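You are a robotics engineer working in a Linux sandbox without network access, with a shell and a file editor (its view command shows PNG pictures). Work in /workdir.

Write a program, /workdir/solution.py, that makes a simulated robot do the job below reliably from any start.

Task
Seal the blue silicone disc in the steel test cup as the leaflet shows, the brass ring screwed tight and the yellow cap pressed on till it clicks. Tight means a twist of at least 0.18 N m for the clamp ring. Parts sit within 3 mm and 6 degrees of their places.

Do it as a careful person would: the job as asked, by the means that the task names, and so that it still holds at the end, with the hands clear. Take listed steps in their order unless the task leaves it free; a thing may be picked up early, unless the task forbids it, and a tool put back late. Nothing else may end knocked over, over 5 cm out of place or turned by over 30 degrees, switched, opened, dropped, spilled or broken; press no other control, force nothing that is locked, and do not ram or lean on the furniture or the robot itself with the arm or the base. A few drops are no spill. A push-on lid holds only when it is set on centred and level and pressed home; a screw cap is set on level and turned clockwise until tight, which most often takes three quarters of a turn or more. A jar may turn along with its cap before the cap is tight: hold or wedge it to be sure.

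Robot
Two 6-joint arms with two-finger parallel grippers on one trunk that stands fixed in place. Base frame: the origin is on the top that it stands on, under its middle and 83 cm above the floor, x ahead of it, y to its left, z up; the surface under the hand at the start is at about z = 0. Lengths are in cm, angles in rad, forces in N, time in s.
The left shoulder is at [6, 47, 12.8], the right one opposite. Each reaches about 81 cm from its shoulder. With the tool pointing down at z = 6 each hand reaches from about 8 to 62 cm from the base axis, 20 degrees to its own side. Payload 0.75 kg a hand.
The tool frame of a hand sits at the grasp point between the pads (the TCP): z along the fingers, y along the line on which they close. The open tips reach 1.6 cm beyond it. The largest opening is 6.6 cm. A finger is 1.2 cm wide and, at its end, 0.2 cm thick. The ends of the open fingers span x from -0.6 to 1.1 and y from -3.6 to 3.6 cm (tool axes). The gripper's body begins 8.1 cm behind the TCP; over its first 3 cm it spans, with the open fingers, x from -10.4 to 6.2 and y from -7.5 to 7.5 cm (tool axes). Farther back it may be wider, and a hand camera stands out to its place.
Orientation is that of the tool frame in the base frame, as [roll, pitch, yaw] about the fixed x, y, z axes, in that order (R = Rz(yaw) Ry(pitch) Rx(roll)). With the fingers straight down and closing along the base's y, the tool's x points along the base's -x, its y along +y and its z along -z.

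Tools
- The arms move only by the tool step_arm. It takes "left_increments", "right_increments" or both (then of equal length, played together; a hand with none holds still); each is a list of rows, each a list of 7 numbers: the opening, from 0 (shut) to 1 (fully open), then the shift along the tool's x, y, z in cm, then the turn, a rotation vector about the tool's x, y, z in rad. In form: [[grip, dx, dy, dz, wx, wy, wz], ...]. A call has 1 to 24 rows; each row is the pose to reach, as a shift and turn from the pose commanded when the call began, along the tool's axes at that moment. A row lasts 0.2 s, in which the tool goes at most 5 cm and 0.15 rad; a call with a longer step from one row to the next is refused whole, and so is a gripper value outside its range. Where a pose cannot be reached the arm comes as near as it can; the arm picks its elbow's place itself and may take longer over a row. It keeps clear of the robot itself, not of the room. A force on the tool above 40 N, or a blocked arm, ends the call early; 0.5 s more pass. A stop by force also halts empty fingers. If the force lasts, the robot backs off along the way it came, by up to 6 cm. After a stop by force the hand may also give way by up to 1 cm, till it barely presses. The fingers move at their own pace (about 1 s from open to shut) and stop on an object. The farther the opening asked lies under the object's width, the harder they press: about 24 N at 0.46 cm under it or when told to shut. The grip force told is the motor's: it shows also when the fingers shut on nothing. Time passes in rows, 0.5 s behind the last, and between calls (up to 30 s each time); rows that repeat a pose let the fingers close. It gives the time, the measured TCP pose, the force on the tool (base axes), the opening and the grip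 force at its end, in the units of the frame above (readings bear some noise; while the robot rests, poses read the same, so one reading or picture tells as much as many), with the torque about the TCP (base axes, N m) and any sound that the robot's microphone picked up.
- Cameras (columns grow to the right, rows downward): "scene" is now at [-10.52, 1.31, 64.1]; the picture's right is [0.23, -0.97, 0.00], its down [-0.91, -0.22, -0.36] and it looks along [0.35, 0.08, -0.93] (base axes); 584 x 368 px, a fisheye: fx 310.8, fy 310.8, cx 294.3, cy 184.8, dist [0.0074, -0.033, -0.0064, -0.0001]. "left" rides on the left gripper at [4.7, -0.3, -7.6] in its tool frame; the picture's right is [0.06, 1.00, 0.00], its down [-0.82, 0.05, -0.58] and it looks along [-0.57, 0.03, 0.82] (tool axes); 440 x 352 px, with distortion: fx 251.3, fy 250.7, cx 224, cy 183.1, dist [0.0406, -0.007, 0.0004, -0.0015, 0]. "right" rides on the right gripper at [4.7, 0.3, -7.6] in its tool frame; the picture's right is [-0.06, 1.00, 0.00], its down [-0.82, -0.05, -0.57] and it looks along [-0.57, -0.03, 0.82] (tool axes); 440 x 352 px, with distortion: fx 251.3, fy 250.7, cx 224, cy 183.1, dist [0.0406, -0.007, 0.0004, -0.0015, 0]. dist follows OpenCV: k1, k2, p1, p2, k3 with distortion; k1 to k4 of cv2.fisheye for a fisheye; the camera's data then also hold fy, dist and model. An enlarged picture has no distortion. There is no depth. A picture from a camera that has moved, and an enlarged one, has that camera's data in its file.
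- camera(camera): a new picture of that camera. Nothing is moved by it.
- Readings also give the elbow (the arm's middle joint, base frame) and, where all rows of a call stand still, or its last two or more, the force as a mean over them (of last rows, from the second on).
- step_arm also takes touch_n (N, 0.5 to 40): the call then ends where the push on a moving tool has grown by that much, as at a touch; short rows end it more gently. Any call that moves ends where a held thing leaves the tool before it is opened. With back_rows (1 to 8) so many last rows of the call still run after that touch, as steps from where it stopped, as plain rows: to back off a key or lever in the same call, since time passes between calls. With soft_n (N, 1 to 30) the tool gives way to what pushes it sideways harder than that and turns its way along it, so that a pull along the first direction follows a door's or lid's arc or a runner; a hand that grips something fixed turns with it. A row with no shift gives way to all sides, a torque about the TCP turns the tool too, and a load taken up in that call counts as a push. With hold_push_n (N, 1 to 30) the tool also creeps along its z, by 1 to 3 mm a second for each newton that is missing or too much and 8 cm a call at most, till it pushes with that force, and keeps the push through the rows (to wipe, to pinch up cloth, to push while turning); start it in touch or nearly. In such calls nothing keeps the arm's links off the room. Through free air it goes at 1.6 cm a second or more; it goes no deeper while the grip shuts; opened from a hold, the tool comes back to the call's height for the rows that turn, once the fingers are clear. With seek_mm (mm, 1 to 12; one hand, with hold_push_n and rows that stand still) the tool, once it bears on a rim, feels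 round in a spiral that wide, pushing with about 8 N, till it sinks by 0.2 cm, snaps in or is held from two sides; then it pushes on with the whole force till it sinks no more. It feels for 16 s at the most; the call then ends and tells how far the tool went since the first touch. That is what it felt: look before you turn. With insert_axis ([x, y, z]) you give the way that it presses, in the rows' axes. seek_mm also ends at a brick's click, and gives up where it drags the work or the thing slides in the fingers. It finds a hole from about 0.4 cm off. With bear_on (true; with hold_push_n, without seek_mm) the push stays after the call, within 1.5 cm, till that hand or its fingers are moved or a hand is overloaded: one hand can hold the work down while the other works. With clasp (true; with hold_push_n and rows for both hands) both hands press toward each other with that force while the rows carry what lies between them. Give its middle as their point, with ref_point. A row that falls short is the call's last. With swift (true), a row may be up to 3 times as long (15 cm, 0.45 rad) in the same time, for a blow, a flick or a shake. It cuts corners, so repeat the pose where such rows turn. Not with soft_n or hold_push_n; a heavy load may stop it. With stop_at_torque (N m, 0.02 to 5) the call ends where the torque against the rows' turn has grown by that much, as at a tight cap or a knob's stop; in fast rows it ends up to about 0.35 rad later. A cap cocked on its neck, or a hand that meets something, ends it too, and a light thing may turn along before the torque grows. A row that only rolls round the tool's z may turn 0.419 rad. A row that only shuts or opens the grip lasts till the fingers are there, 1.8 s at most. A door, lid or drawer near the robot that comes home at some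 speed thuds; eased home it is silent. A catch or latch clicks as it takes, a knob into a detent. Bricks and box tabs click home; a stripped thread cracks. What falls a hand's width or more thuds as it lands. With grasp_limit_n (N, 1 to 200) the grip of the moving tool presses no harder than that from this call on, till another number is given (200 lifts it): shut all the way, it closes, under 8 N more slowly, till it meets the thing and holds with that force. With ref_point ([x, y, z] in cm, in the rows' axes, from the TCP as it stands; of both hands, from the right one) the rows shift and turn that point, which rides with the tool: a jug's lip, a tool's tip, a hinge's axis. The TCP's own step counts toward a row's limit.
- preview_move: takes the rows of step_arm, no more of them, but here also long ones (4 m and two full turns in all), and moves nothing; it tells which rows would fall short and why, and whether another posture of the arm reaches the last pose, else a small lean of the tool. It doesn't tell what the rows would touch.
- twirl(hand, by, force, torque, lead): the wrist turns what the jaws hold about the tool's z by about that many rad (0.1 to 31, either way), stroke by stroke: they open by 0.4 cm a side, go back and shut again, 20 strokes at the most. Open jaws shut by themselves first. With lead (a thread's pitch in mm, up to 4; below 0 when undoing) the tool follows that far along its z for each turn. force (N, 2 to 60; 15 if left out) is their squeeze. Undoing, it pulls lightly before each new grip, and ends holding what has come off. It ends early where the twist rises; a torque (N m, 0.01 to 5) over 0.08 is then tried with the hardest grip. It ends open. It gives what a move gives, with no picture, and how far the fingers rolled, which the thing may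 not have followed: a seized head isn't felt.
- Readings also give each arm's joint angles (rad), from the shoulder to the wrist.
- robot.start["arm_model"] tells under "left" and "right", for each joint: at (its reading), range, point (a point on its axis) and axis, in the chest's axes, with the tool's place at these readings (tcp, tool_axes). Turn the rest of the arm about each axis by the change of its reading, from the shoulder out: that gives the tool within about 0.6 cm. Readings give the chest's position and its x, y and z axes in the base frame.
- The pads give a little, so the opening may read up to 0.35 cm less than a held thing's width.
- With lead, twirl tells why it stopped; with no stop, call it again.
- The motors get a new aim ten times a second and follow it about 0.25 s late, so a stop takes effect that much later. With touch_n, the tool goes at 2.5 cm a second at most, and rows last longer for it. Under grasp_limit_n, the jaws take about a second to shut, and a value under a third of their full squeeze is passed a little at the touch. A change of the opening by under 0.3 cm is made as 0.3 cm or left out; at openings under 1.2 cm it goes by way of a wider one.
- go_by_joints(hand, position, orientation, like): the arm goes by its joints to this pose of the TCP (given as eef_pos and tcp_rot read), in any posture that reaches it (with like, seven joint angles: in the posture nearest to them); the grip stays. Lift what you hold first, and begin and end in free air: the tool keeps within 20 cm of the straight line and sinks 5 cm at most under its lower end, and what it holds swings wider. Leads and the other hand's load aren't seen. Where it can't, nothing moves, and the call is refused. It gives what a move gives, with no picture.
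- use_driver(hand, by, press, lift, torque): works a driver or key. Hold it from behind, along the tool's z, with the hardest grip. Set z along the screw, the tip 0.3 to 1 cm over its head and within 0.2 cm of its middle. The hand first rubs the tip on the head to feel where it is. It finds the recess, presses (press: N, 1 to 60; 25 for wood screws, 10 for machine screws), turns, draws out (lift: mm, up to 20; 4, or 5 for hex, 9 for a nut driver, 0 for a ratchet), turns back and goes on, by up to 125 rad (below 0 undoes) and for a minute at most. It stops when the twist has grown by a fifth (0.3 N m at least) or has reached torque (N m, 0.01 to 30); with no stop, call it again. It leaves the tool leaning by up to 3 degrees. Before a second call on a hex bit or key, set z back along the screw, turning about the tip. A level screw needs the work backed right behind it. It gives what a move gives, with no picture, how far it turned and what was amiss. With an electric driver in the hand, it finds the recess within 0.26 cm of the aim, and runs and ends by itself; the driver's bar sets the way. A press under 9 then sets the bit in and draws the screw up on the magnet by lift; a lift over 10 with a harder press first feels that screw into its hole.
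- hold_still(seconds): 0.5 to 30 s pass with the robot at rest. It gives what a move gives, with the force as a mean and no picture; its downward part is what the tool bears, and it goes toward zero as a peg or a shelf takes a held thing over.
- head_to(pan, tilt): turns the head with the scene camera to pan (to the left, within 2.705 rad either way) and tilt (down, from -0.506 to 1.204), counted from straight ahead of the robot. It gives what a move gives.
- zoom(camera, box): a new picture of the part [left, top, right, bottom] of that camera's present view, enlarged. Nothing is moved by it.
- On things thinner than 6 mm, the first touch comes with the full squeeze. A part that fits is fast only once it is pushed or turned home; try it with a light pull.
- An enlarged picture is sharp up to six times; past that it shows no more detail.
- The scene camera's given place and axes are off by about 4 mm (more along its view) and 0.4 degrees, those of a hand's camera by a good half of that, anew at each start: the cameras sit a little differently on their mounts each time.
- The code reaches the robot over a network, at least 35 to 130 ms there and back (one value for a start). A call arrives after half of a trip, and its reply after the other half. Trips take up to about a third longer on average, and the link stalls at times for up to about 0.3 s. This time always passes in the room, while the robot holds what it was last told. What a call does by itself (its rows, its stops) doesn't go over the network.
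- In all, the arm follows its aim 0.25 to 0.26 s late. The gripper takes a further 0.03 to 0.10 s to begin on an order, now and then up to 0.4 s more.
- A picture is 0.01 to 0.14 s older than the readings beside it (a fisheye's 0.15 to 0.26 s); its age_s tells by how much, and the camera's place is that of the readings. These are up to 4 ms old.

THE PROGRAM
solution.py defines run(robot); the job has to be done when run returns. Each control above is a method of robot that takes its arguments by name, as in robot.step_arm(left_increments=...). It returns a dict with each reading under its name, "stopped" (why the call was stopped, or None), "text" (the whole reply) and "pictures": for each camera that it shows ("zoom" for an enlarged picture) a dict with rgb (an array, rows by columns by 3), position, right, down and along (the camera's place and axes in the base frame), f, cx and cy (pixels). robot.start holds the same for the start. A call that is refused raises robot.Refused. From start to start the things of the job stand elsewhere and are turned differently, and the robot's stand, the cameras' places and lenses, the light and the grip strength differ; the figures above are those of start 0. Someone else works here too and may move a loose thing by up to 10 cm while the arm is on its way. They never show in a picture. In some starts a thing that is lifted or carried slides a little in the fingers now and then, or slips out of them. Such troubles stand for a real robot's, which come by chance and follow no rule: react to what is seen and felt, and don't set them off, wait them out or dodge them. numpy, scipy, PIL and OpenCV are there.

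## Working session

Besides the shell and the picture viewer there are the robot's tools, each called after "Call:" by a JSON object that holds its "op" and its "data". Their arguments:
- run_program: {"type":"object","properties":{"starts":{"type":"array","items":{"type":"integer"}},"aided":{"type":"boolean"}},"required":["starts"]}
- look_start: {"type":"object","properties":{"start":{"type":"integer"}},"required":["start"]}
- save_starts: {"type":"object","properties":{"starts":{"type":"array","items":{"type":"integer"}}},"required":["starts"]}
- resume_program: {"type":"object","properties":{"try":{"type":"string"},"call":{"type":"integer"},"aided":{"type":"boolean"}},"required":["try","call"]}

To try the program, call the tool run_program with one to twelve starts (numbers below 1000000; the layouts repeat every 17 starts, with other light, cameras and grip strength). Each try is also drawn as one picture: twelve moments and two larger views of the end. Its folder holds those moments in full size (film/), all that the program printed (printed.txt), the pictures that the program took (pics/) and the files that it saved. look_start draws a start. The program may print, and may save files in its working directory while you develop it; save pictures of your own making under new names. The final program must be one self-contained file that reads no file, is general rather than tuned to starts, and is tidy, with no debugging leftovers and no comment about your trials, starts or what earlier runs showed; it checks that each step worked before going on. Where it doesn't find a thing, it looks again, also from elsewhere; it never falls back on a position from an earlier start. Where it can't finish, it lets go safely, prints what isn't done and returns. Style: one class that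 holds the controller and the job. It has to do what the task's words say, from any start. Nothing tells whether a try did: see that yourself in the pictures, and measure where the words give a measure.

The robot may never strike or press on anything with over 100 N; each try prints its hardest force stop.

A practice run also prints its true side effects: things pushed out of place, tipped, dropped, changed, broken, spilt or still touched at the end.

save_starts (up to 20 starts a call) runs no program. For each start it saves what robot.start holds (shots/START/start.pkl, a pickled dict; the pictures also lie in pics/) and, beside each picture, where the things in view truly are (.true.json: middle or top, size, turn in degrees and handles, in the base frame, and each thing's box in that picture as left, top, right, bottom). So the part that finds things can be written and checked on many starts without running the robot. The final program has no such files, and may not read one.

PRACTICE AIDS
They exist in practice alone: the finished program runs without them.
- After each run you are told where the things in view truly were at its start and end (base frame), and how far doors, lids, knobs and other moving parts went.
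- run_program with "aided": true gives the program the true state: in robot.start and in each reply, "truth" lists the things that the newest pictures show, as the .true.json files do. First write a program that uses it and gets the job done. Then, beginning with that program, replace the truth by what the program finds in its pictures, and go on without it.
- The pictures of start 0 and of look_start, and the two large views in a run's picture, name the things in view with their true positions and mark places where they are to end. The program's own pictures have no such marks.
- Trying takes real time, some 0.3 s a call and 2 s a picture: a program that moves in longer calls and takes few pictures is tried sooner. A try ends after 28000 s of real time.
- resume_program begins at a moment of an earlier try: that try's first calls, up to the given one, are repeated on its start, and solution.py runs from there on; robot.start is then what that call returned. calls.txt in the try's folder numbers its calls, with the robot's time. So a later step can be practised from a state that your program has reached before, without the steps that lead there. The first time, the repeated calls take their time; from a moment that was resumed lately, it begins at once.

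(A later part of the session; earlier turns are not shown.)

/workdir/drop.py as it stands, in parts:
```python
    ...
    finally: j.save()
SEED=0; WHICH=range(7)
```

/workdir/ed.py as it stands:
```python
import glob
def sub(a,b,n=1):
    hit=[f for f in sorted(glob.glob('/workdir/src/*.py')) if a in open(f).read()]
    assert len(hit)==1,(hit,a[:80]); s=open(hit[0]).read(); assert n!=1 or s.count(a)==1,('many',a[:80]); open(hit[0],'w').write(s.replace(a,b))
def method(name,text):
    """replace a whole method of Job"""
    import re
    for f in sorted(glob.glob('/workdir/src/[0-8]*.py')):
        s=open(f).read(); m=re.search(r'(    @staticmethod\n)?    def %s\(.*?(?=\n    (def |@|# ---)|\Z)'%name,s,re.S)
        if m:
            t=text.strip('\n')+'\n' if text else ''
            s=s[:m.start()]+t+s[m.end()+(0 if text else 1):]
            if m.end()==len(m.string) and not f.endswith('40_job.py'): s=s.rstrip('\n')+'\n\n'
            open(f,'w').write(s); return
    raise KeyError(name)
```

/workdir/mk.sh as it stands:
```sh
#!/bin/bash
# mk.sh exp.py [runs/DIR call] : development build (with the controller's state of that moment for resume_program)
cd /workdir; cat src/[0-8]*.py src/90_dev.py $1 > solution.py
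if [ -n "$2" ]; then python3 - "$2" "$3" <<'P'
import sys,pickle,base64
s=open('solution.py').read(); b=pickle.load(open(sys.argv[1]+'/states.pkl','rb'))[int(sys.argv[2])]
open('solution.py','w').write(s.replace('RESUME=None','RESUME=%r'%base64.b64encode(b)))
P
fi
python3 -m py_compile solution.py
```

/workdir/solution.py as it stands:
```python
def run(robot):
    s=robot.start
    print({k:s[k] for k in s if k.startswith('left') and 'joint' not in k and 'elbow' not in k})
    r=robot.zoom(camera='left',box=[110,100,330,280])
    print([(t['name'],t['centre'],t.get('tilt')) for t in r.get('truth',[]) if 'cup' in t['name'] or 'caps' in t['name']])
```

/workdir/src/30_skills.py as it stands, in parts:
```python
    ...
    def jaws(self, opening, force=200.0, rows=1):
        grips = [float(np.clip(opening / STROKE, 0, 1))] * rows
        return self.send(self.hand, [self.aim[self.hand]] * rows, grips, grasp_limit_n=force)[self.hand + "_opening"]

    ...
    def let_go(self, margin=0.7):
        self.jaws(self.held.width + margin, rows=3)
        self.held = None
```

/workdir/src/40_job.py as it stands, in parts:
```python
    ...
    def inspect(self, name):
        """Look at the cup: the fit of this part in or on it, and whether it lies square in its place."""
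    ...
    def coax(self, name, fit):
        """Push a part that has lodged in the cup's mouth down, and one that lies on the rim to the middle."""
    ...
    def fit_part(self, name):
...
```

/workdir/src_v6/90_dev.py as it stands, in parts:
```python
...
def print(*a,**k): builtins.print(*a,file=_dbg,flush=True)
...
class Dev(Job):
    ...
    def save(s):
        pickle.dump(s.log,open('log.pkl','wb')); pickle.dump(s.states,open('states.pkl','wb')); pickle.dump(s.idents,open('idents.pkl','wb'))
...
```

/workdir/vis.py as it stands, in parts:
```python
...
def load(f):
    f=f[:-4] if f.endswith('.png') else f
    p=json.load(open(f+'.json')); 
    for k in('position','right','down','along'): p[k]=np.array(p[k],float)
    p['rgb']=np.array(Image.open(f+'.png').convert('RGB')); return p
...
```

Call:
{"op": "resume_program", "data": {"try": "runs/070_start112", "call": 37, "aided": true}}

```text
start 112: the program ran to its end; ended at 58 s after 1 calls; force stops 0; side effects: vc cup is still touched; picture: runs/071_start112/film.png
truly, at the start (base frame, cm): test cup middle [19.1, -6.9, 2.2], turned 177.0 degrees; desiccant capsule middle [30.9, 22.3, 1.8], turned -103.0 degrees; flat gasket middle [23.6, 24.0, 1.7], turned -103.0 degrees; silicone disc middle [21.8, 16.2, 1.7], turned -103.0 degrees; flat gasket middle [29.1, 14.5, 1.7], turned -103.0 degrees; slip ring middle [22.0, -16.6, 2.0], turned -100.0 degrees; clamp ring middle [34.5, -23.4, 1.6], turned 24.0 degrees; dust cap middle [17.6, 3.1, 0.6], turned -174.0 degrees; parts board middle [24.3, -21.1, 0.9], turned -100.0 degrees; parts board middle [25.6, 19.4, 0.9], turned -103.0 degrees; table sign middle [54.0, 28.0, 5.5], turned -174.0 degrees; sealed pad case middle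 [32.2, -42.5, 1.6], turned -86.0 degrees; sealed button tin middle [23.5, -42.5, 1.7], turned -97.0 degrees; parts board middle [27.0, -42.5, 0.4], turned -90.0 degrees; wiring chart middle [65.0, 42.7, 17.6], turned 180.0 degrees; leaflet middle [73.6, -2.6, 13.3], turned -79.0 degrees
truly, at the end (base frame, cm): test cup middle [19.1, -6.9, 2.2], turned 177.0 degrees; desiccant capsule middle [19.1, -6.9, 2.0], turned -100.0 degrees; flat gasket middle [23.6, 24.0, 1.7], turned -103.0 degrees; silicone disc middle [21.8, 16.2, 1.7], turned -103.0 degrees; slip ring middle [22.0, -16.6, 2.0], turned -100.0 degrees; clamp ring middle [34.5, -23.4, 1.6], turned 24.0 degrees; dust cap middle [17.6, 3.1, 0.6], turned -174.0 degrees; parts board middle [24.3, -21.1, 0.9], turned -100.0 degrees; sealed button tin middle [23.5, -42.5, 1.7], turned -97.0 degrees; parts board middle [27.0, -42.5, 0.4], turned -90.0 degrees; sealed pad case middle [32.2, -42.5, 1.6], turned -86.0 degrees; parts board middle [25.6, 19.4, 0.9], turned -103.0 degrees
truly, parts that move: sixth island drawer slides from 0 (shut) to 360 (open) mm: 0 at the start, 0 to 0 on the way, 0 at the end
{'left_eef_pos': [20.04, -6.09, 4.83], 'left_tcp_rot': [3.092, -0.033, -3.141], 'left_force': [1.6, -4.6, -2.3], 'left_mean force': [1.95, -7.03, -1.68], 'left_wrist_torque': [-0.03, 0.04, 0.02], 'left_opening': 3.04, 'left_finger_force': 0.1}
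[('test cup', [19.1, -6.9, 2.2], 0), ('desiccant capsule', [19.1, -6.9, 2.0], 0)]
```

Call:
{"op": "resume_program", "data": {"try": "runs/070_start112", "call": 38, "aided": true}}

```text
start 112: the program ran to its end; ended at 60 s after 1 calls; force stops 0; side effects: vc cup is still touched; picture: runs/072_start112/film.png
truly, at the start (base frame, cm): test cup middle [19.1, -6.9, 2.2], turned 177.0 degrees; desiccant capsule middle [30.9, 22.3, 1.8], turned -103.0 degrees; flat gasket middle [23.6, 24.0, 1.7], turned -103.0 degrees; silicone disc middle [21.8, 16.2, 1.7], turned -103.0 degrees; flat gasket middle [29.1, 14.5, 1.7], turned -103.0 degrees; slip ring middle [22.0, -16.6, 2.0], turned -100.0 degrees; clamp ring middle [34.5, -23.4, 1.6], turned 24.0 degrees; dust cap middle [17.6, 3.1, 0.6], turned -174.0 degrees; parts board middle [24.3, -21.1, 0.9], turned -100.0 degrees; parts board middle [25.6, 19.4, 0.9], turned -103.0 degrees; table sign middle [54.0, 28.0, 5.5], turned -174.0 degrees; sealed pad case middle [32.2, -42.5, 1.6], turned -86.0 degrees; sealed button tin middle [23.5, -42.5, 1.7], turned -97.0 degrees; parts board middle [27.0, -42.5, 0.4], turned -90.0 degrees; wiring chart middle [65.0, 42.7, 17.6], turned 180.0 degrees; leaflet middle [73.6, -2.6, 13.3], turned -79.0 degrees
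truly, at the end (base frame, cm): test cup middle [19.1, -6.7, 3.0], turned 177.0 degrees; desiccant capsule middle [19.0, -6.7, 2.8], turned -100.0 degrees; flat gasket middle [23.6, 24.0, 1.7], turned -103.0 degrees; silicone disc middle [21.8, 16.2, 1.7], turned -103.0 degrees; flat gasket middle [29.1, 14.5, 1.7], turned -103.0 degrees; slip ring middle [22.0, -16.6, 2.0], turned -100.0 degrees; clamp ring middle [34.5, -23.4, 1.6], turned 24.0 degrees; dust cap middle [17.6, 3.1, 0.6], turned -174.0 degrees; parts board middle [24.3, -21.1, 0.9], turned -100.0 degrees; sealed button tin middle [23.5, -42.5, 1.7], turned -97.0 degrees; parts board middle [27.0, -42.5, 0.4], turned -90.0 degrees; sealed pad case middle [32.2, -42.5, 1.6], turned -86.0 degrees; parts board middle [25.6, 19.4, 0.9], turned -103.0 degrees
{'left_eef_pos': [20.02, -6.0, 5.64], 'left_tcp_rot': [3.084, -0.035, -3.141], 'left_force': [-2.5, 9.8, -5.6], 'left_wrist_torque': [-0.04, -0.06, 0.02], 'left_opening': 3.06, 'left_finger_force': 0.0}
[('test cup', [19.1, -6.8, 3.0], 0), ('desiccant capsule', [19.0, -6.7, 2.8], 0)]
```

```bash
cd /workdir; cp final_v6.py solution.py; cat > capz.py <<'E'
import pickle,sys,glob,re,numpy as np
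for r in sys.argv[1:]:
  for d in sorted(glob.glob(f'runs/{r}_start*')):
    try: L=pickle.load(open(d+'/log.pkl','rb'))
    except: continue
    for i,e in enumerate(L):
        rows=e['kw'].get('left_increments') or e['kw'].get('right_increments')
        h='left' if 'left_increments' in e['kw'] else 'right'
        if rows and 3.2<rows[0][0]*6.6<3.5 and e['kw'].get('grasp_limit_n')==200 and i<120:
            P=[x['r'] for x in L[i-4:i+3] if h+'_eef_pos' in x['r']]
            prev=[x['r'] for x in L[:i-1] if h+'_eef_pos' in x['r']][-1]
            z=lambda r:r[h+'_eef_pos'][2]
            caps=lambda r:[t['centre'][2] for t in r.get('truth') or [] if 'caps' in t['name']]
            cup=lambda r:[t['centre'] for t in r.get('truth') or [] if 'cup' in t['name']]
            print(d[5:],'down %.2f'%(z(prev)-z(L[i-1]['r'])),'caps',caps(prev),caps(L[i-1]['r']),caps(e['r']),'open',e['r'][h+'_opening'],'up %.2f'%(z(L[i+1]['r'])-z(e['r'])),'cup moved %.1f'%np.linalg.norm(np.subtract(cup(L[i+1]['r'])[0],cup(prev)[0])))
            break
E
python3 capz.py 059 069
```

```text
059_start85 down 0.74 caps [4.8] [4.1] [2.0] open 3.36 up 1.24 cup moved 0.0
059_start86 down 0.76 caps [4.8] [4.0] [2.0] open 3.37 up 1.30 cup moved 0.2
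059_start87 down 0.82 caps [4.8] [4.0] [2.0] open 3.33 up 1.24 cup moved 0.1
059_start88 down 0.69 caps [4.8] [4.1] [2.0] open 3.38 up 1.08 cup moved 0.0
059_start89 down 0.88 caps [4.8] [4.0] [2.0] open 3.39 up 1.05 cup moved 0.0
059_start90 down 0.82 caps [4.8] [4.0] [2.0] open 3.23 up 1.00 cup moved 0.1
059_start91 down 0.65 caps [4.9] [4.3] [2.0] open 3.36 up 1.23 cup moved 0.0
059_start92 down 0.58 caps [4.8] [4.2] [2.0] open 3.37 up 1.12 cup moved 0.0
059_start93 down 0.69 caps [4.8] [4.1] [2.0] open 3.38 up 0.93 cup moved 0.0
059_start94 down 0.90 caps [4.8] [4.0] [2.0] open 3.34 up 1.08 cup moved 0.0
059_start95 down 0.87 caps [4.8] [4.0] [2.0] open 3.37 up 0.92 cup moved 0.1
059_start96 down 0.63 caps [4.9] [4.2] [2.0] open 3.38 up 1.39 cup moved 0.0
069_start100 down 0.71 caps [4.7] [4.1] [2.0] open 3.38 up 1.27 cup moved 0.0
069_start101 down 0.69 caps [4.8] [4.1] [2.0] open 3.35 up 0.78 cup moved 0.0
069_start102 down 0.71 caps [4.8] [4.1] [2.0] open 3.37 up 0.73 cup moved 0.1
069_start103 down 0.80 caps [4.8] [4.0] [2.0] open 3.2 up 1.26 cup moved 0.1
069_start104 down 0.86 caps [4.9] [4.0] [2.0] open 3.3 up 0.90 cup moved 0.1
069_start105 down 0.76 caps [4.9] [4.2] [2.0] open 3.38 up 1.25 cup moved 0.0
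069_start106 down 0.83 caps [4.9] [4.0] [2.0] open 3.39 up 1.01 cup moved 0.0
069_start107 down 0.91 caps [4.9] [4.0] [2.0] open 3.28 up 1.10 cup moved 0.1
069_start108 down 0.80 caps [4.8] [4.1] [2.0] open 3.37 up 0.98 cup moved 0.1
069_start97 down 0.80 caps [4.8] [4.0] [2.0] open 3.38 up 1.50 cup moved 0.0
069_start98 down 0.73 caps [4.8] [4.1] [2.0] open 3.4 up 1.50 cup moved 0.0
```

```bash
cd /workdir; python3 - <<'E'
from ed import *
method('drop_in','''
    def lower_capsule(self):
        """Let the capsule go inside its bore. Open fingers may jam in the cup's mouth, so they leave it drawn in."""
        width = self.held.width
        self.align(-0.7, 0.06)
        self.go(self.tip() - 0.75 * UP, pace=0.3)
        for _ in range(4):
            self.jaws(width + 0.3, rows=3)
            if self.jaws(width - 0.5, 3.0, rows=4) < width - 0.25:
                break
            self.go(self.tip() + 0.3 * UP, pace=0.3)
        self.held = None
        self.go(np.r_[self.tip()[:2], self.seat[2] + 1.0], pace=0.6)

    def drop_in(self, name):
        """Put a part into the cup; the flat ones fill its mouth, so they are let go just over it."""
        if self.held and name == "capsule":
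            self.lower_capsule()
        elif self.held and name == "gasket":
            self.align(0.3, 0.05, 0.12)
            self.let_go()
        elif self.held:
            self.align(0.15, 0.045)
            self.let_go()
        fit = self.inspect(name)
        if fit.found and not fit.seated:
            self.tries -= 2
            self.coax(name, fit)
            fit = self.inspect(name)
        if not fit.seated:
            raise RuntimeError(f"the {name} doesn't lie in its place")
''')
E
cat > x5.py <<'E'

class Deep(Dev):
    def align(s,*a):
        super().align(*a)
        extra=[0.3,0.5,0.7][int(abs(s.robot.start['left_eef_pos'][0])*100)%3]
        builtins.print('extra',extra); s.go(s.tip()-extra*UP,pace=0.3); s.on=True
    def call(s,name,**kw):
        r=super().call(name,**kw)
        if getattr(s,'on',0) and name=='step_arm':
            s.out=getattr(s,'out',[])+[(r[s.hand+'_opening'],[t['centre'][2] for t in r.get('truth') or [] if 'cup' in t['name'] or 'caps' in t['name']])]
        return r
def run(robot):
    j=Deep(robot)
    try: j.fit_part('capsule')
    finally: j.save(); builtins.print(j.out, j.tries)
E
./mk.sh x5.py
```

```text
(no output)
```

Call:
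{"op": "run_program", "data": {"starts": [112,109,110,111,114,115], "aided": true}}

```text
start 112: the program ran to its end; ended at 76 s after 51 calls; force stops 0; side effects: none; picture: runs/073_start112/film.png
truly, at the start (base frame, cm): test cup middle [19.1, -6.9, 2.2], turned 177.0 degrees; desiccant capsule middle [30.9, 22.3, 1.8], turned -103.0 degrees; flat gasket middle [23.6, 24.0, 1.7], turned -103.0 degrees; silicone disc middle [21.8, 16.2, 1.7], turned -103.0 degrees; flat gasket middle [29.1, 14.5, 1.7], turned -103.0 degrees; slip ring middle [22.0, -16.6, 2.0], turned -100.0 degrees; clamp ring middle [34.5, -23.4, 1.6], turned 24.0 degrees; dust cap middle [17.6, 3.1, 0.6], turned -174.0 degrees; parts board middle [24.3, -21.1, 0.9], turned -100.0 degrees; parts board middle [25.6, 19.4, 0.9], turned -103.0 degrees; table sign middle [54.0, 28.0, 5.5], turned -174.0 degrees; sealed pad case middle [32.2, -42.5, 1.6], turned -86.0 degrees; sealed button tin middle [23.5, -42.5, 1.7], turned -97.0 degrees; parts board middle [27.0, -42.5, 0.4], turned -90.0 degrees; wiring chart middle [65.0, 42.7, 17.6], turned 180.0 degrees; leaflet middle [73.6, -2.6, 13.3], turned -79.0 degrees
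truly, at the end (base frame, cm): test cup middle [19.1, -6.9, 2.2], turned 177.0 degrees; desiccant capsule middle [19.1, -6.9, 2.0], turned -100.0 degrees; flat gasket middle [23.6, 24.0, 1.7], turned -103.0 degrees; silicone disc middle [21.8, 16.2, 1.7], turned -103.0 degrees; flat gasket middle [29.1, 14.5, 1.7], turned -103.0 degrees; slip ring middle [22.0, -16.6, 2.0], turned -100.0 degrees; clamp ring middle [34.5, -23.4, 1.6], turned 24.0 degrees; dust cap middle [17.6, 3.1, 0.6], turned -174.0 degrees; parts board middle [24.3, -21.1, 0.9], turned -100.0 degrees; sealed button tin middle [23.5, -42.5, 1.7], turned -97.0 degrees; parts board middle [27.0, -42.5, 0.4], turned -90.0 degrees; sealed pad case middle [32.2, -42.5, 1.6], turned -86.0 degrees; parts board middle [25.6, 19.4, 0.9], turned -103.0 degrees
extra 0.7
[(2.85, [2.2, 3.7]), (2.97, [2.2, 2.0]), (2.37, [2.2, 2.0]), (2.37, [2.2, 2.0]), (6.6, [2.2, 2.0]), (6.6, [2.2, 2.0])] 12

start 109: the program ran to its end; ended at 86 s after 60 calls; force stops 0; side effects: none; picture: runs/073_start109/film.png
truly, at the start (base frame, cm): test cup middle [24.4, -5.4, 2.2], turned -154.0 degrees; desiccant capsule middle [30.5, 18.8, 1.8], turned -114.0 degrees; flat gasket middle [23.6, 22.0, 1.7], turned -114.0 degrees; silicone disc middle [20.3, 14.7, 1.7], turned -114.0 degrees; flat gasket middle [27.1, 11.6, 1.7], turned -114.0 degrees; slip ring middle [19.8, -17.6, 2.0], turned -90.0 degrees; clamp ring middle [36.7, -20.9, 1.2], turned -99.0 degrees; dust cap middle [11.3, -30.6, 0.6], turned -172.0 degrees; parts board middle [22.8, -21.6, 0.9], turned -90.0 degrees; parts board middle [24.7, 17.1, 0.9], turned -114.0 degrees; table sign middle [54.0, 28.0, 5.5], turned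 -174.0 degrees; sealed pad case middle [32.2, -42.5, 1.6], turned -86.0 degrees; sealed button tin middle [23.5, -42.5, 1.7], turned -97.0 degrees; parts board middle [27.0, -42.5, 0.4], turned -90.0 degrees; leaflet middle [65.0, -11.3, 13.3], turned -106.0 degrees
truly, at the end (base frame, cm): test cup middle [24.4, -5.3, 2.2], turned -154.0 degrees; desiccant capsule middle [24.3, -5.3, 2.0], turned -112.0 degrees; flat gasket middle [23.6, 22.0, 1.7], turned -114.0 degrees; silicone disc middle [20.3, 14.7, 1.7], turned -114.0 degrees; flat gasket middle [27.1, 11.6, 1.7], turned -114.0 degrees; slip ring middle [19.8, -17.6, 2.0], turned -90.0 degrees; clamp ring middle [36.7, -20.9, 1.2], turned -99.0 degrees; dust cap middle [11.3, -30.6, 0.6], turned -172.0 degrees; parts board middle [22.8, -21.6, 0.9], turned -90.0 degrees; parts board middle [24.7, 17.1, 0.9], turned -114.0 degrees; sealed button tin middle [23.5, -42.5, 1.7], turned -97.0 degrees; parts board middle [27.0, -42.5, 0.4], turned -90.0 degrees; sealed pad case middle [32.2, -42.5, 1.6], turned -86.0 degrees; sixth island drawer middle [8.2, -16.0, -17.1], slid to 0.0 (shut 0.0, open 36.0); leaflet middle [65.0, -11.3, 13.3], turned -106.0 degrees; table sign middle [54.0, 28.0, 5.5], turned -174.0 degrees
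truly, parts that move: sixth island drawer slides from 0 (shut) to 360 (open) mm: 0 at the start, 0 to 0 on the way, 0 at the end
extra 0.7
[(2.88, [2.2, 3.6]), (3.1, [2.2, 2.0]), (2.51, [2.2, 2.0]), (2.51, [2.2, 2.0]), (6.6, [2.2, 2.0]), (6.6, [2.2, 2.0])] 12

start 110: the program ran to its end; ended at 61 s after 41 calls; force stops 0; side effects: none; picture: runs/073_start110/film.png
truly, at the start (base frame, cm): test cup middle [21.3, 4.2, 2.2], turned -59.0 degrees; desiccant capsule middle [28.5, 26.5, 1.8], turned -82.0 degrees; flat gasket middle [21.1, 25.4, 1.7], turned -82.0 degrees; silicone disc middle [22.2, 17.5, 1.7], turned -82.0 degrees; flat gasket middle [29.7, 18.6, 1.7], turned -82.0 degrees; slip ring middle [18.6, -16.2, 2.0], turned -113.0 degrees; clamp ring middle [40.5, -21.3, 1.2], turned 25.0 degrees; dust cap middle [25.9, -7.1, 0.6], turned 59.0 degrees; parts board middle [24.6, 21.9, 0.9], turned -82.0 degrees; parts board middle [19.9, -21.1, 0.9], turned -113.0 degrees; table sign middle [54.0, 28.0, 5.5], turned -174.0 degrees; leaflet middle [72.1, -3.0, 13.3], turned -97.0 degrees; sealed pad case middle [32.2, -42.5, 1.6], turned -86.0 degrees; parts board middle [27.0, -42.5, 0.4], turned -90.0 degrees; sealed button tin middle [23.5, -42.5, 1.7], turned -97.0 degrees
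truly, at the end (base frame, cm): test cup middle [21.3, 4.2, 2.2], turned -59.0 degrees; desiccant capsule middle [21.2, 4.2, 2.0], turned -79.0 degrees; flat gasket middle [21.1, 25.4, 1.7], turned -82.0 degrees; silicone disc middle [22.2, 17.5, 1.7], turned -82.0 degrees; flat gasket middle [29.7, 18.6, 1.7], turned -82.0 degrees; slip ring middle [18.6, -16.2, 2.0], turned -113.0 degrees; clamp ring middle [40.5, -21.3, 1.2], turned 25.0 degrees; dust cap middle [25.9, -7.1, 0.6], turned 59.0 degrees; parts board middle [24.6, 21.9, 0.9], turned -82.0 degrees; sealed button tin middle [23.5, -42.5, 1.7], turned -97.0 degrees; parts board middle [27.0, -42.5, 0.4], turned -90.0 degrees; parts board middle [19.9, -21.1, 0.9], turned -113.0 degrees; sealed pad case middle [32.2, -42.5, 1.6], turned -86.0 degrees; sixth island drawer middle [8.2, -16.0, -17.1], slid to 0.0 (shut 0.0, open 36.0); table sign middle [54.0, 28.0, 5.5], turned -174.0 degrees
truly, parts that move: sixth island drawer slides from 0 (shut) to 360 (open) mm: 0 at the start, 0 to 0 on the way, 0 at the end
extra 0.5
[(2.86, [2.2, 3.7]), (3.0, [2.2, 2.0]), (2.39, [2.2, 2.0]), (2.39, [2.2, 2.0]), (6.59, [2.2, 2.0]), (6.59, [2.2, 2.0])] 12

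start 111: the program ran to its end; ended at 63 s after 40 calls; force stops 0; side effects: none; picture: runs/073_start111/film.png
truly, at the start (base frame, cm): test cup middle [17.8, 4.2, 2.2], turned -4.0 degrees; desiccant capsule middle [28.6, 27.6, 1.8], turned -74.0 degrees; flat gasket middle [21.4, 25.5, 1.7], turned -74.0 degrees; silicone disc middle [23.6, 17.8, 1.7], turned -74.0 degrees; flat gasket middle [30.8, 19.9, 1.7], turned -74.0 degrees; slip ring middle [22.6, -14.4, 2.0], turned -90.0 degrees; clamp ring middle [31.3, -31.3, 1.2], turned 92.0 degrees; dust cap middle [16.4, -26.5, 1.1], turned 0.0 degrees; parts board middle [25.6, -18.4, 0.9], turned -90.0 degrees; parts board middle [25.4, 22.5, 0.9], turned -74.0 degrees; table sign middle [54.0, 28.0, 5.5], turned -174.0 degrees
truly, at the end (base frame, cm): test cup middle [17.9, 4.1, 2.2], turned -4.0 degrees; desiccant capsule middle [17.8, 4.0, 2.0], turned -75.0 degrees; flat gasket middle [21.4, 25.5, 1.7], turned -74.0 degrees; silicone disc middle [23.6, 17.8, 1.7], turned -74.0 degrees; flat gasket middle [30.8, 19.9, 1.7], turned -74.0 degrees; slip ring middle [22.6, -14.4, 2.0], turned -90.0 degrees; clamp ring middle [31.3, -31.3, 1.2], turned 92.0 degrees; dust cap middle [16.4, -26.5, 1.1], turned 0.0 degrees; parts board middle [25.4, 22.5, 0.9], turned -74.0 degrees; sealed button tin middle [23.5, -42.5, 1.7], turned -97.0 degrees; parts board middle [25.6, -18.4, 0.9], turned -90.0 degrees; parts board middle [27.0, -42.5, 0.4], turned -90.0 degrees; sealed pad case middle [32.2, -42.5, 1.6], turned -86.0 degrees; sixth island drawer middle [8.2, -16.0, -17.1], slid to 0.0 (shut 0.0, open 36.0); table sign middle [54.0, 28.0, 5.5], turned -174.0 degrees
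truly, parts that move: sixth island drawer slides from 0 (shut) to 360 (open) mm: 0 at the start, 0 to 0 on the way, 0 at the end
extra 0.7
[(2.85, [2.2, 3.7]), (2.98, [2.2, 2.0]), (2.68, [2.2, 2.0]), (2.68, [2.2, 2.0]), (6.58, [2.2, 2.0]), (6.58, [2.2, 2.0])] 12

start 114: the program ran to its end; ended at 76 s after 53 calls; force stops 0; side effects: none; picture: runs/073_start114/film.png
truly, at the start (base frame, cm): test cup middle [26.6, -2.7, 2.2], turned -9.0 degrees; desiccant capsule middle [30.9, 19.7, 1.8], turned -89.0 degrees; flat gasket middle [23.4, 19.7, 1.7], turned -89.0 degrees; silicone disc middle [23.4, 11.7, 1.7], turned -89.0 degrees; flat gasket middle [30.9, 11.7, 1.7], turned -89.0 degrees; slip ring middle [18.1, -16.6, 2.0], turned -106.0 degrees; clamp ring middle [27.9, -27.3, 1.8], turned -119.0 degrees; dust cap middle [18.7, -3.8, 0.6], turned -39.0 degrees; parts board middle [19.9, -21.3, 0.9], turned -106.0 degrees; parts board middle [26.4, 15.7, 0.9], turned -89.0 degrees; table sign middle [54.0, 28.0, 5.5], turned -174.0 degrees; sealed pad case middle [32.2, -42.5, 1.6], turned -86.0 degrees; sealed button tin middle [23.5, -42.5, 1.7], turned -97.0 degrees; parts board middle [27.0, -42.5, 0.4], turned -90.0 degrees; leaflet middle [70.4, -1.5, 13.3], turned -92.0 degrees
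truly, at the end (base frame, cm): test cup middle [26.7, -2.8, 2.2], turned -10.0 degrees; desiccant capsule middle [26.7, -3.0, 2.0], turned -93.0 degrees; flat gasket middle [23.4, 19.7, 1.7], turned -89.0 degrees; silicone disc middle [23.4, 11.7, 1.7], turned -89.0 degrees; flat gasket middle [30.9, 11.7, 1.7], turned -89.0 degrees; slip ring middle [18.1, -16.6, 2.0], turned -106.0 degrees; clamp ring middle [27.9, -27.3, 1.8], turned -119.0 degrees; dust cap middle [18.7, -3.8, 0.6], turned -39.0 degrees; parts board middle [26.4, 15.7, 0.9], turned -89.0 degrees; parts board middle [19.9, -21.3, 0.9], turned -106.0 degrees; sealed button tin middle [23.5, -42.5, 1.7], turned -97.0 degrees; parts board middle [27.0, -42.5, 0.4], turned -90.0 degrees; sealed pad case middle [32.2, -42.5, 1.6], turned -86.0 degrees; sixth island drawer middle [8.2, -16.0, -17.1], slid to 0.0 (shut 0.0, open 36.0); table sign middle [54.0, 28.0, 5.5], turned -174.0 degrees; leaflet middle [70.4, -1.5, 13.3], turned -92.0 degrees
truly, parts that move: sixth island drawer slides from 0 (shut) to 360 (open) mm: 0 at the start, 0 to 0 on the way, 0 at the end
extra 0.7
[(2.88, [2.2, 3.6]), (2.92, [2.2, 3.6]), (2.9, [2.2, 3.6]), (2.9, [2.2, 3.9]), (3.27, [2.2, 2.0]), (2.4, [2.2, 2.0]), (2.4, [2.2, 2.0]), (6.6, [2.2, 2.0]), (6.6, [2.2, 2.0])] 12

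start 115: the program ran to its end; ended at 70 s after 47 calls; force stops 0; side effects: none; picture: runs/073_start115/film.png
truly, at the start (base frame, cm): test cup middle [20.8, 0.0, 2.2], turned 59.0 degrees; desiccant capsule middle [31.0, 20.4, 1.8], turned -94.0 degrees; flat gasket middle [23.5, 21.0, 1.7], turned -94.0 degrees; silicone disc middle [23.0, 13.0, 1.7], turned -94.0 degrees; flat gasket middle [30.4, 12.4, 1.7], turned -94.0 degrees; slip ring middle [23.5, -14.0, 2.0], turned -95.0 degrees; clamp ring middle [28.9, -32.0, 1.2], turned -61.0 degrees; dust cap middle [9.1, -29.7, 0.6], turned -138.0 degrees; parts board middle [26.1, -18.3, 0.9], turned -95.0 degrees; parts board middle [26.2, 16.7, 0.9], turned -94.0 degrees; table sign middle [54.0, 28.0, 5.5], turned -174.0 degrees; sealed pad case middle [32.2, -42.5, 1.6], turned -86.0 degrees; sealed button tin middle [23.5, -42.5, 1.7], turned -97.0 degrees; parts board middle [27.0, -42.5, 0.4], turned -90.0 degrees; leaflet middle [70.4, -8.0, 13.3], turned -103.0 degrees; wiring chart middle [65.0, 42.7, 17.6], turned 180.0 degrees
truly, at the end (base frame, cm): test cup middle [20.8, 0.0, 2.2], turned 59.0 degrees; desiccant capsule middle [20.9, 0.1, 2.0], turned -93.0 degrees; flat gasket middle [23.5, 21.0, 1.7], turned -94.0 degrees; silicone disc middle [23.0, 13.0, 1.7], turned -94.0 degrees; flat gasket middle [30.4, 12.4, 1.7], turned -94.0 degrees; slip ring middle [23.5, -14.0, 2.0], turned -95.0 degrees; clamp ring middle [28.9, -32.0, 1.2], turned -61.0 degrees; dust cap middle [9.1, -29.7, 0.6], turned -138.0 degrees; parts board middle [26.2, 16.7, 0.9], turned -94.0 degrees; parts board middle [26.1, -18.3, 0.9], turned -95.0 degrees; sealed button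 tin middle [23.5, -42.5, 1.7], turned -97.0 degrees; parts board middle [27.0, -42.5, 0.4], turned -90.0 degrees; sealed pad case middle [32.2, -42.5, 1.6], turned -86.0 degrees; sixth island drawer middle [8.2, -16.0, -17.1], slid to 0.0 (shut 0.0, open 36.0); table sign middle [54.0, 28.0, 5.5], turned -174.0 degrees
truly, parts that move: sixth island drawer slides from 0 (shut) to 360 (open) mm: 0 at the start, 0 to 0 on the way, 0 at the end
extra 0.5
[(2.88, [2.2, 3.8]), (3.06, [2.2, 2.1]), (2.45, [2.2, 2.0]), (2.45, [2.2, 2.0]), (6.59, [2.2, 2.0]), (6.59, [2.2, 2.0])] 12
```

```bash
cd /workdir; sed -i 's/^SEED=0; WHICH=range(7)/SEED=5; WHICH=range(1,7)/' drop.py; ./mk.sh drop.py
```

```text
(no output)
```

Call:
{"op": "run_program", "data": {"starts": [121,122,123,124,125,126,127,128], "aided": true}}

```text
start 121: the program ran to its end; ended at 946 s after 616 calls; force stops 0; side effects: none; picture: runs/074_start121/film.png
truly, at the start (base frame, cm): test cup middle [22.3, -0.8, 2.2], turned -104.0 degrees; desiccant capsule middle [31.2, 24.9, 1.8], turned -103.0 degrees; flat gasket middle [23.9, 26.6, 1.7], turned -103.0 degrees; silicone disc middle [22.1, 18.8, 1.7], turned -103.0 degrees; flat gasket middle [29.4, 17.1, 1.7], turned -103.0 degrees; slip ring middle [20.5, -16.6, 2.0], turned -98.0 degrees; clamp ring middle [27.7, -30.7, 1.8], turned 91.0 degrees; dust cap middle [8.0, -9.7, 0.6], turned -115.0 degrees; parts board middle [25.9, 22.0, 0.9], turned -103.0 degrees; parts board middle [22.9, -21.0, 0.9], turned -98.0 degrees; table sign middle [54.0, 28.0, 5.5], turned -174.0 degrees; sealed pad case middle [32.2, -42.5, 1.6], turned -86.0 degrees; sealed button tin middle [23.5, -42.5, 1.7], turned -97.0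 degrees; parts board middle [27.0, -42.5, 0.4], turned -90.0 degrees; wiring chart middle [65.0, 42.7, 17.6], turned 180.0 degrees
truly, at the end (base frame, cm): test cup middle [21.9, -1.4, 2.2], turned -138.0 degrees; desiccant capsule middle [21.8, -1.4, 2.0], turned -141.0 degrees; flat gasket middle [22.0, -1.3, 3.4], turned -141.0 degrees; flat gasket middle [21.9, -1.3, 3.8], turned 175.0 degrees; clamp ring middle [21.9, -1.4, 4.6], turned 76.0 degrees; dust cap middle [21.9, -1.3, 6.4], turned 72.0 degrees; sealed button tin middle [23.5, -42.5, 1.7], turned -97.0 degrees; parts board middle [27.0, -42.5, 0.4], turned -90.0 degrees; sealed pad case middle [32.2, -42.5, 1.6], turned -86.0 degrees; parts board middle [25.9, 22.1, 0.9], turned -103.0 degrees; parts board middle [22.9, -21.0, 0.9], turned -98.0 degrees; rubber strip middle [35.0, 60.0, 1.9], turned 180.0 degrees; parts board middle [35.0, 60.5, 0.8], turned 180.0 degrees; table sign middle [54.0, 28.0, 5.5], turned -174.0 degrees
truly, parts that move: sixth island drawer slides from 0 (shut) to 360 (open) mm: 0 at the start, 0 to 0 on the way, 0 at the end

start 122: the program ran to its end; ended at 1484 s after 834 calls; force stops 0; side effects: none; picture: runs/074_start122/film.png
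truly, at the start (base frame, cm): test cup middle [11.7, 12.3, 2.2], turned -98.0 degrees; desiccant capsule middle [30.0, 17.7, 1.8], turned -88.0 degrees; flat gasket middle [22.5, 17.5, 1.7], turned -88.0 degrees; silicone disc middle [22.7, 9.5, 1.7], turned -88.0 degrees; flat gasket middle [30.2, 9.7, 1.7], turned -88.0 degrees; slip ring middle [18.0, -15.9, 2.0], turned -100.0 degrees; clamp ring middle [29.6, -29.9, 1.6], turned 29.0 degrees; dust cap middle [10.3, 2.2, 0.6], turned -56.0 degrees; parts board middle [25.6, 13.6, 0.9], turned -88.0 degrees; table sign middle [54.0, 28.0, 5.5], turned -174.0 degrees; parts board middle [20.2, -20.4, 0.9], turned -100.0 degrees; wiring chart middle [65.0, 42.7, 17.6], turned 180.0 degrees; leaflet middle [71.8, -11.6, 13.3], turned -104.0 degrees; sealed pad case middle [32.2, -42.5, 1.6], turned -86.0 degrees; parts board middle [27.0, -42.5, 0.4], turned -90.0 degrees; sealed button tin middle [23.5, -42.5, 1.7], turned -97.0 degrees
truly, at the end (base frame, cm): test cup middle [19.6, -3.8, 2.2], turned 173.0 degrees; desiccant capsule middle [19.5, -3.7, 2.0], turned 178.0 degrees; flat gasket middle [19.6, -3.7, 3.4], turned 132.0 degrees; clamp ring middle [19.6, -3.8, 4.6], turned -65.0 degrees; dust cap middle [19.6, -3.8, 5.6], turned -2.0 degrees; sealed button tin middle [23.5, -42.5, 1.7], turned -97.0 degrees; parts board middle [27.0, -42.5, 0.4], turned -90.0 degrees; sealed pad case middle [32.2, -42.5, 1.6], turned -86.0 degrees; parts board middle [20.2, -20.4, 0.9], turned -100.0 degrees; parts board middle [24.9, 13.0, 0.9], turned -87.0 degrees; rubber strip middle [35.0, 60.0, 1.9], turned 180.0 degrees; parts board middle [35.0, 60.5, 0.8], turned 180.0 degrees; table sign middle [54.0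, 28.0, 5.5], turned -174.0 degrees
truly, parts that move: sixth island drawer slides from 0 (shut) to 360 (open) mm: 0 at the start, 0 to 0 on the way, 0 at the end

start 123: the program ran to its end; ended at 843 s after 562 calls; force stops 0; side effects: none; picture: runs/074_start123/film.png
truly, at the start (base frame, cm): test cup middle [24.9, 4.6, 2.2], turned -5.0 degrees; desiccant capsule middle [28.3, 28.8, 1.8], turned -68.0 degrees; flat gasket middle [21.4, 26.1, 1.7], turned -68.0 degrees; silicone disc middle [24.3, 18.6, 1.7], turned -68.0 degrees; flat gasket middle [31.3, 21.4, 1.7], turned -68.0 degrees; slip ring middle [14.8, -14.3, 2.0], turned -99.0 degrees; clamp ring middle [39.9, -28.8, 1.2], turned 58.0 degrees; dust cap middle [15.0, 2.3, 0.6], turned 91.0 degrees; parts board middle [17.2, -18.7, 0.9], turned -99.0 degrees; parts board middle [25.6, 23.5, 0.9], turned -68.0 degrees; leaflet middle [67.1, -8.5, 13.3], turned -104.0 degrees; table sign middle [54.0, 28.0, 5.5], turned -174.0 degrees; sealed pad case middle [32.2, -42.5, 1.6], turned -86.0 degrees; parts board middle [27.0, -42.5, 0.4], turned -90.0 degrees; sealed button tin middle [23.5, -42.5, 1.7], turned -97.0 degrees
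truly, at the end (base frame, cm): test cup middle [25.3, 5.2, 2.2], turned -49.0 degrees; desiccant capsule middle [25.2, 5.3, 2.0], turned -114.0 degrees; flat gasket middle [25.3, 5.1, 3.8], turned -43.0 degrees; silicone disc middle [25.2, 5.2, 3.6], turned -41.0 degrees; flat gasket middle [25.3, 5.1, 3.4], turned -116.0 degrees; clamp ring middle [25.3, 5.2, 4.6], turned 5.0 degrees; dust cap middle [25.3, 5.2, 5.6], turned 92.0 degrees; sealed button tin middle [23.5, -42.5, 1.7], turned -97.0 degrees; parts board middle [27.0, -42.5, 0.4], turned -90.0 degrees; sealed pad case middle [32.2, -42.5, 1.6], turned -86.0 degrees; parts board middle [25.6, 23.5, 0.9], turned -68.0 degrees; parts board middle [17.2, -18.7, 0.9], turned -99.0 degrees; rubber strip middle [35.0, 60.0, 1.9], turned 180.0 degrees; parts board middle [35.0, 60.5, 0.8], turned 180.0 degrees; table sign middle [54.0, 28.0, 5.5], turned -174.0 degrees
truly, parts that move: sixth island drawer slides from 0 (shut) to 360 (open) mm: 0 at the start, 0 to 0 on the way, 0 at the end

start 124: the program ran to its end; ended at 898 s after 617 calls; force stops 0; side effects: none; picture: runs/074_start124/film.png
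truly, at the start (base frame, cm): test cup middle [17.4, 2.8, 2.2], turned -23.0 degrees; desiccant capsule middle [28.4, 25.8, 1.8], turned -78.0 degrees; flat gasket middle [21.1, 24.3, 1.7], turned -78.0 degrees; silicone disc middle [22.8, 16.4, 1.7], turned -78.0 degrees; flat gasket middle [30.1, 18.0, 1.7], turned -78.0 degrees; slip ring middle [22.8, -13.9, 2.0], turned -123.0 degrees; clamp ring middle [29.5, -29.3, 1.6], turned 22.0 degrees; dust cap middle [13.7, -24.9, 1.1], turned 28.0 degrees; parts board middle [24.9, 21.0, 0.9], turned -78.0 degrees; parts board middle [23.1, -18.9, 0.9], turned -123.0 degrees; table sign middle [54.0, 28.0, 5.5], turned -174.0 degrees; sealed pad case middle [32.2, -42.5, 1.6], turned -86.0 degrees; parts board middle [27.0, -42.5, 0.4], turned -90.0 degrees; sealed button tin middle [23.5, -42.5, 1.7], turned -97.0 degrees; wiring chart middle [65.0, 42.7, 17.6], turned 180.0 degrees
truly, at the end (base frame, cm): test cup middle [17.0, 3.4, 2.2], turned 151.0 degrees; desiccant capsule middle [17.1, 3.4, 2.0], turned 92.0 degrees; silicone disc middle [16.9, 3.5, 3.6], turned 174.0 degrees; flat gasket middle [17.0, 3.5, 3.8], turned 36.0 degrees; clamp ring middle [17.0, 3.4, 4.6], turned -161.0 degrees; dust cap middle [17.0, 3.4, 5.6], turned 35.0 degrees; sealed button tin middle [23.5, -42.5, 1.7], turned -97.0 degrees; parts board middle [27.0, -42.5, 0.4], turned -90.0 degrees; sealed pad case middle [32.2, -42.5, 1.6], turned -86.0 degrees; parts board middle [24.9, 21.0, 0.9], turned -78.0 degrees; parts board middle [23.1, -18.9, 0.9], turned -123.0 degrees; rubber strip middle [35.0, 60.0, 1.9], turned 180.0 degrees; parts board middle [35.0, 60.5, 0.8], turned 180.0 degrees; table sign middle [54.0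, 28.0, 5.5], turned -174.0 degrees
truly, parts that move: sixth island drawer slides from 0 (shut) to 360 (open) mm: 0 at the start, 0 to 0 on the way, 0 at the end

start 125: the simulator could not run this start; take another

start 126: the program ran to its end; ended at 872 s after 583 calls; force stops 0; side effects: none; picture: runs/074_start126/film.png
truly, at the start (base frame, cm): test cup middle [24.4, -5.4, 2.2], turned -154.0 degrees; desiccant capsule middle [30.5, 18.8, 1.8], turned -114.0 degrees; flat gasket middle [23.6, 22.0, 1.7], turned -114.0 degrees; silicone disc middle [20.3, 14.7, 1.7], turned -114.0 degrees; flat gasket middle [27.1, 11.6, 1.7], turned -114.0 degrees; slip ring middle [19.8, -17.6, 2.0], turned -90.0 degrees; clamp ring middle [36.7, -20.9, 1.2], turned -99.0 degrees; dust cap middle [11.3, -30.6, 0.6], turned -172.0 degrees; parts board middle [24.7, 17.1, 0.9], turned -114.0 degrees; parts board middle [22.8, -21.6, 0.9], turned -90.0 degrees; table sign middle [54.0, 28.0, 5.5], turned -174.0 degrees; leaflet middle [65.0, -11.3, 13.3], turned -106.0 degrees; sealed button tin middle [23.5, -42.5, 1.7], turned -97.0 degrees; sealed pad case middle [32.2, -42.5, 1.6], turned -86.0 degrees; parts board middle [27.0, -42.5, 0.4], turned -90.0 degrees
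truly, at the end (base frame, cm): test cup middle [24.6, 1.2, 2.2], turned -31.0 degrees; desiccant capsule middle [24.5, 1.2, 2.0], turned 6.0 degrees; flat gasket middle [24.6, 1.2, 3.8], turned -51.0 degrees; clamp ring middle [24.6, 1.2, 4.6], turned 50.0 degrees; dust cap middle [24.6, 1.2, 5.6], turned 171.0 degrees; sealed button tin middle [23.5, -42.5, 1.7], turned -97.0 degrees; parts board middle [27.0, -42.5, 0.4], turned -90.0 degrees; sealed pad case middle [32.2, -42.5, 1.6], turned -86.0 degrees; parts board middle [22.8, -21.6, 0.9], turned -91.0 degrees; parts board middle [24.7, 17.2, 0.9], turned -115.0 degrees; rubber strip middle [35.0, 60.0, 1.9], turned 180.0 degrees; parts board middle [35.0, 60.5, 0.8], turned 180.0 degrees; table sign middle [54.0, 28.0, 5.5], turned -174.0 degrees
truly, parts that move: sixth island drawer slides from 0 (shut) to 360 (open) mm: 0 at the start, 0 to 0 on the way, 0 at the end; seventh island drawer slides from 0 (shut) to 360 (open) mm: 0 at the start, 0 to 0 on the way, 0 at the end

start 127: the program ran to its end; ended at 936 s after 596 calls; force stops 0; side effects: none; picture: runs/074_start127/film.png
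truly, at the start (base frame, cm): test cup middle [21.3, 4.2, 2.2], turned -59.0 degrees; desiccant capsule middle [28.5, 26.5, 1.8], turned -82.0 degrees; flat gasket middle [21.1, 25.4, 1.7], turned -82.0 degrees; silicone disc middle [22.2, 17.5, 1.7], turned -82.0 degrees; flat gasket middle [29.7, 18.6, 1.7], turned -82.0 degrees; slip ring middle [18.6, -16.2, 2.0], turned -113.0 degrees; clamp ring middle [40.5, -21.3, 1.2], turned 25.0 degrees; dust cap middle [25.9, -7.1, 0.6], turned 59.0 degrees; table sign middle [54.0, 28.0, 5.5], turned -174.0 degrees; parts board middle [24.6, 21.9, 0.9], turned -82.0 degrees; parts board middle [19.9, -21.1, 0.9], turned -113.0 degrees; wiring chart middle [65.0, 42.7, 17.6], turned 180.0 degrees; rubber strip middle [35.0, 60.0, 1.9], turned 180.0 degrees; leaflet middle [72.1, -3.0, 13.3], turned -97.0 degrees; strip fixture middle [54.0, 58.8, 3.7], turned 180.0 degrees; parts board middle [35.0, 60.5, 0.8], turned 180.0 degrees
truly, at the end (base frame, cm): test cup middle [21.4, 4.9, 2.2], turned -100.0 degrees; clamp ring middle [21.4, 4.9, 4.6], turned -24.0 degrees; dust cap middle [21.4, 4.9, 5.6], turned 99.0 degrees; sealed button tin middle [23.5, -42.5, 1.7], turned -97.0 degrees; parts board middle [27.0, -42.5, 0.4], turned -90.0 degrees; sealed pad case middle [32.2, -42.5, 1.6], turned -86.0 degrees; parts board middle [24.7, 21.9, 0.9], turned -82.0 degrees; parts board middle [19.9, -21.1, 0.9], turned -113.0 degrees; rubber strip middle [35.0, 60.0, 1.9], turned 180.0 degrees; parts board middle [35.0, 60.5, 0.8], turned 180.0 degrees; table sign middle [54.0, 28.0, 5.5], turned -174.0 degrees
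truly, parts that move: sixth island drawer slides from 0 (shut) to 360 (open) mm: 0 at the start, 0 to 0 on the way, 0 at the end

start 128: the program ran to its end; ended at 1005 s after 625 calls; force stops 0; side effects: none; picture: runs/074_start128/film.png
truly, at the start (base frame, cm): test cup middle [17.8, 4.2, 2.2], turned -4.0 degrees; desiccant capsule middle [28.6, 27.6, 1.8], turned -74.0 degrees; flat gasket middle [21.4, 25.5, 1.7], turned -74.0 degrees; silicone disc middle [23.6, 17.8, 1.7], turned -74.0 degrees; flat gasket middle [30.8, 19.9, 1.7], turned -74.0 degrees; slip ring middle [22.6, -14.4, 2.0], turned -90.0 degrees; clamp ring middle [31.3, -31.3, 1.2], turned 92.0 degrees; dust cap middle [16.4, -26.5, 1.1], turned 0.0 degrees; parts board middle [25.4, 22.5, 0.9], turned -74.0 degrees; parts board middle [25.6, -18.4, 0.9], turned -90.0 degrees; table sign middle [54.0, 28.0, 5.5], turned -174.0 degrees; wiring chart middle [65.0, 42.7, 17.6], turned 180.0 degrees; leaflet middle [71.9, -6.6, 13.3], turned -80.0 degrees; rubber strip middle [35.0, 60.0, 1.9], turned 180.0 degrees; parts board middle [35.0, 60.5, 0.8], turned 180.0 degrees; sealed pad case middle [32.2, -42.5, 1.6], turned -86.0 degrees
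truly, at the end (base frame, cm): test cup middle [16.7, 4.5, 2.2], turned 169.0 degrees; desiccant capsule middle [16.7, 4.5, 2.0], turned 98.0 degrees; flat gasket middle [16.7, 4.6, 3.8], turned 104.0 degrees; clamp ring middle [16.7, 4.5, 4.6], turned -96.0 degrees; dust cap middle [16.7, 4.5, 5.6], turned -62.0 degrees; sealed button tin middle [23.5, -42.5, 1.7], turned -97.0 degrees; parts board middle [27.0, -42.5, 0.4], turned -90.0 degrees; sealed pad case middle [32.2, -42.5, 1.6], turned -86.0 degrees; parts board middle [25.4, 22.8, 0.9], turned -75.0 degrees; parts board middle [25.8, -18.1, 0.9], turned -90.0 degrees; rubber strip middle [35.0, 60.0, 1.9], turned 180.0 degrees; parts board middle [35.0, 60.5, 0.8], turned 180.0 degrees; table sign middle [54.0, 28.0, 5.5], turned -174.0 degrees
truly, parts that move: sixth island drawer slides from 0 (shut) to 360 (open) mm: 0 at the start, 0 to 0 on the way, 0 at the end; seventh island drawer slides from 0 (shut) to 360 (open) mm: 0 at the start, 0 to 0 on the way, 0 at the end
```

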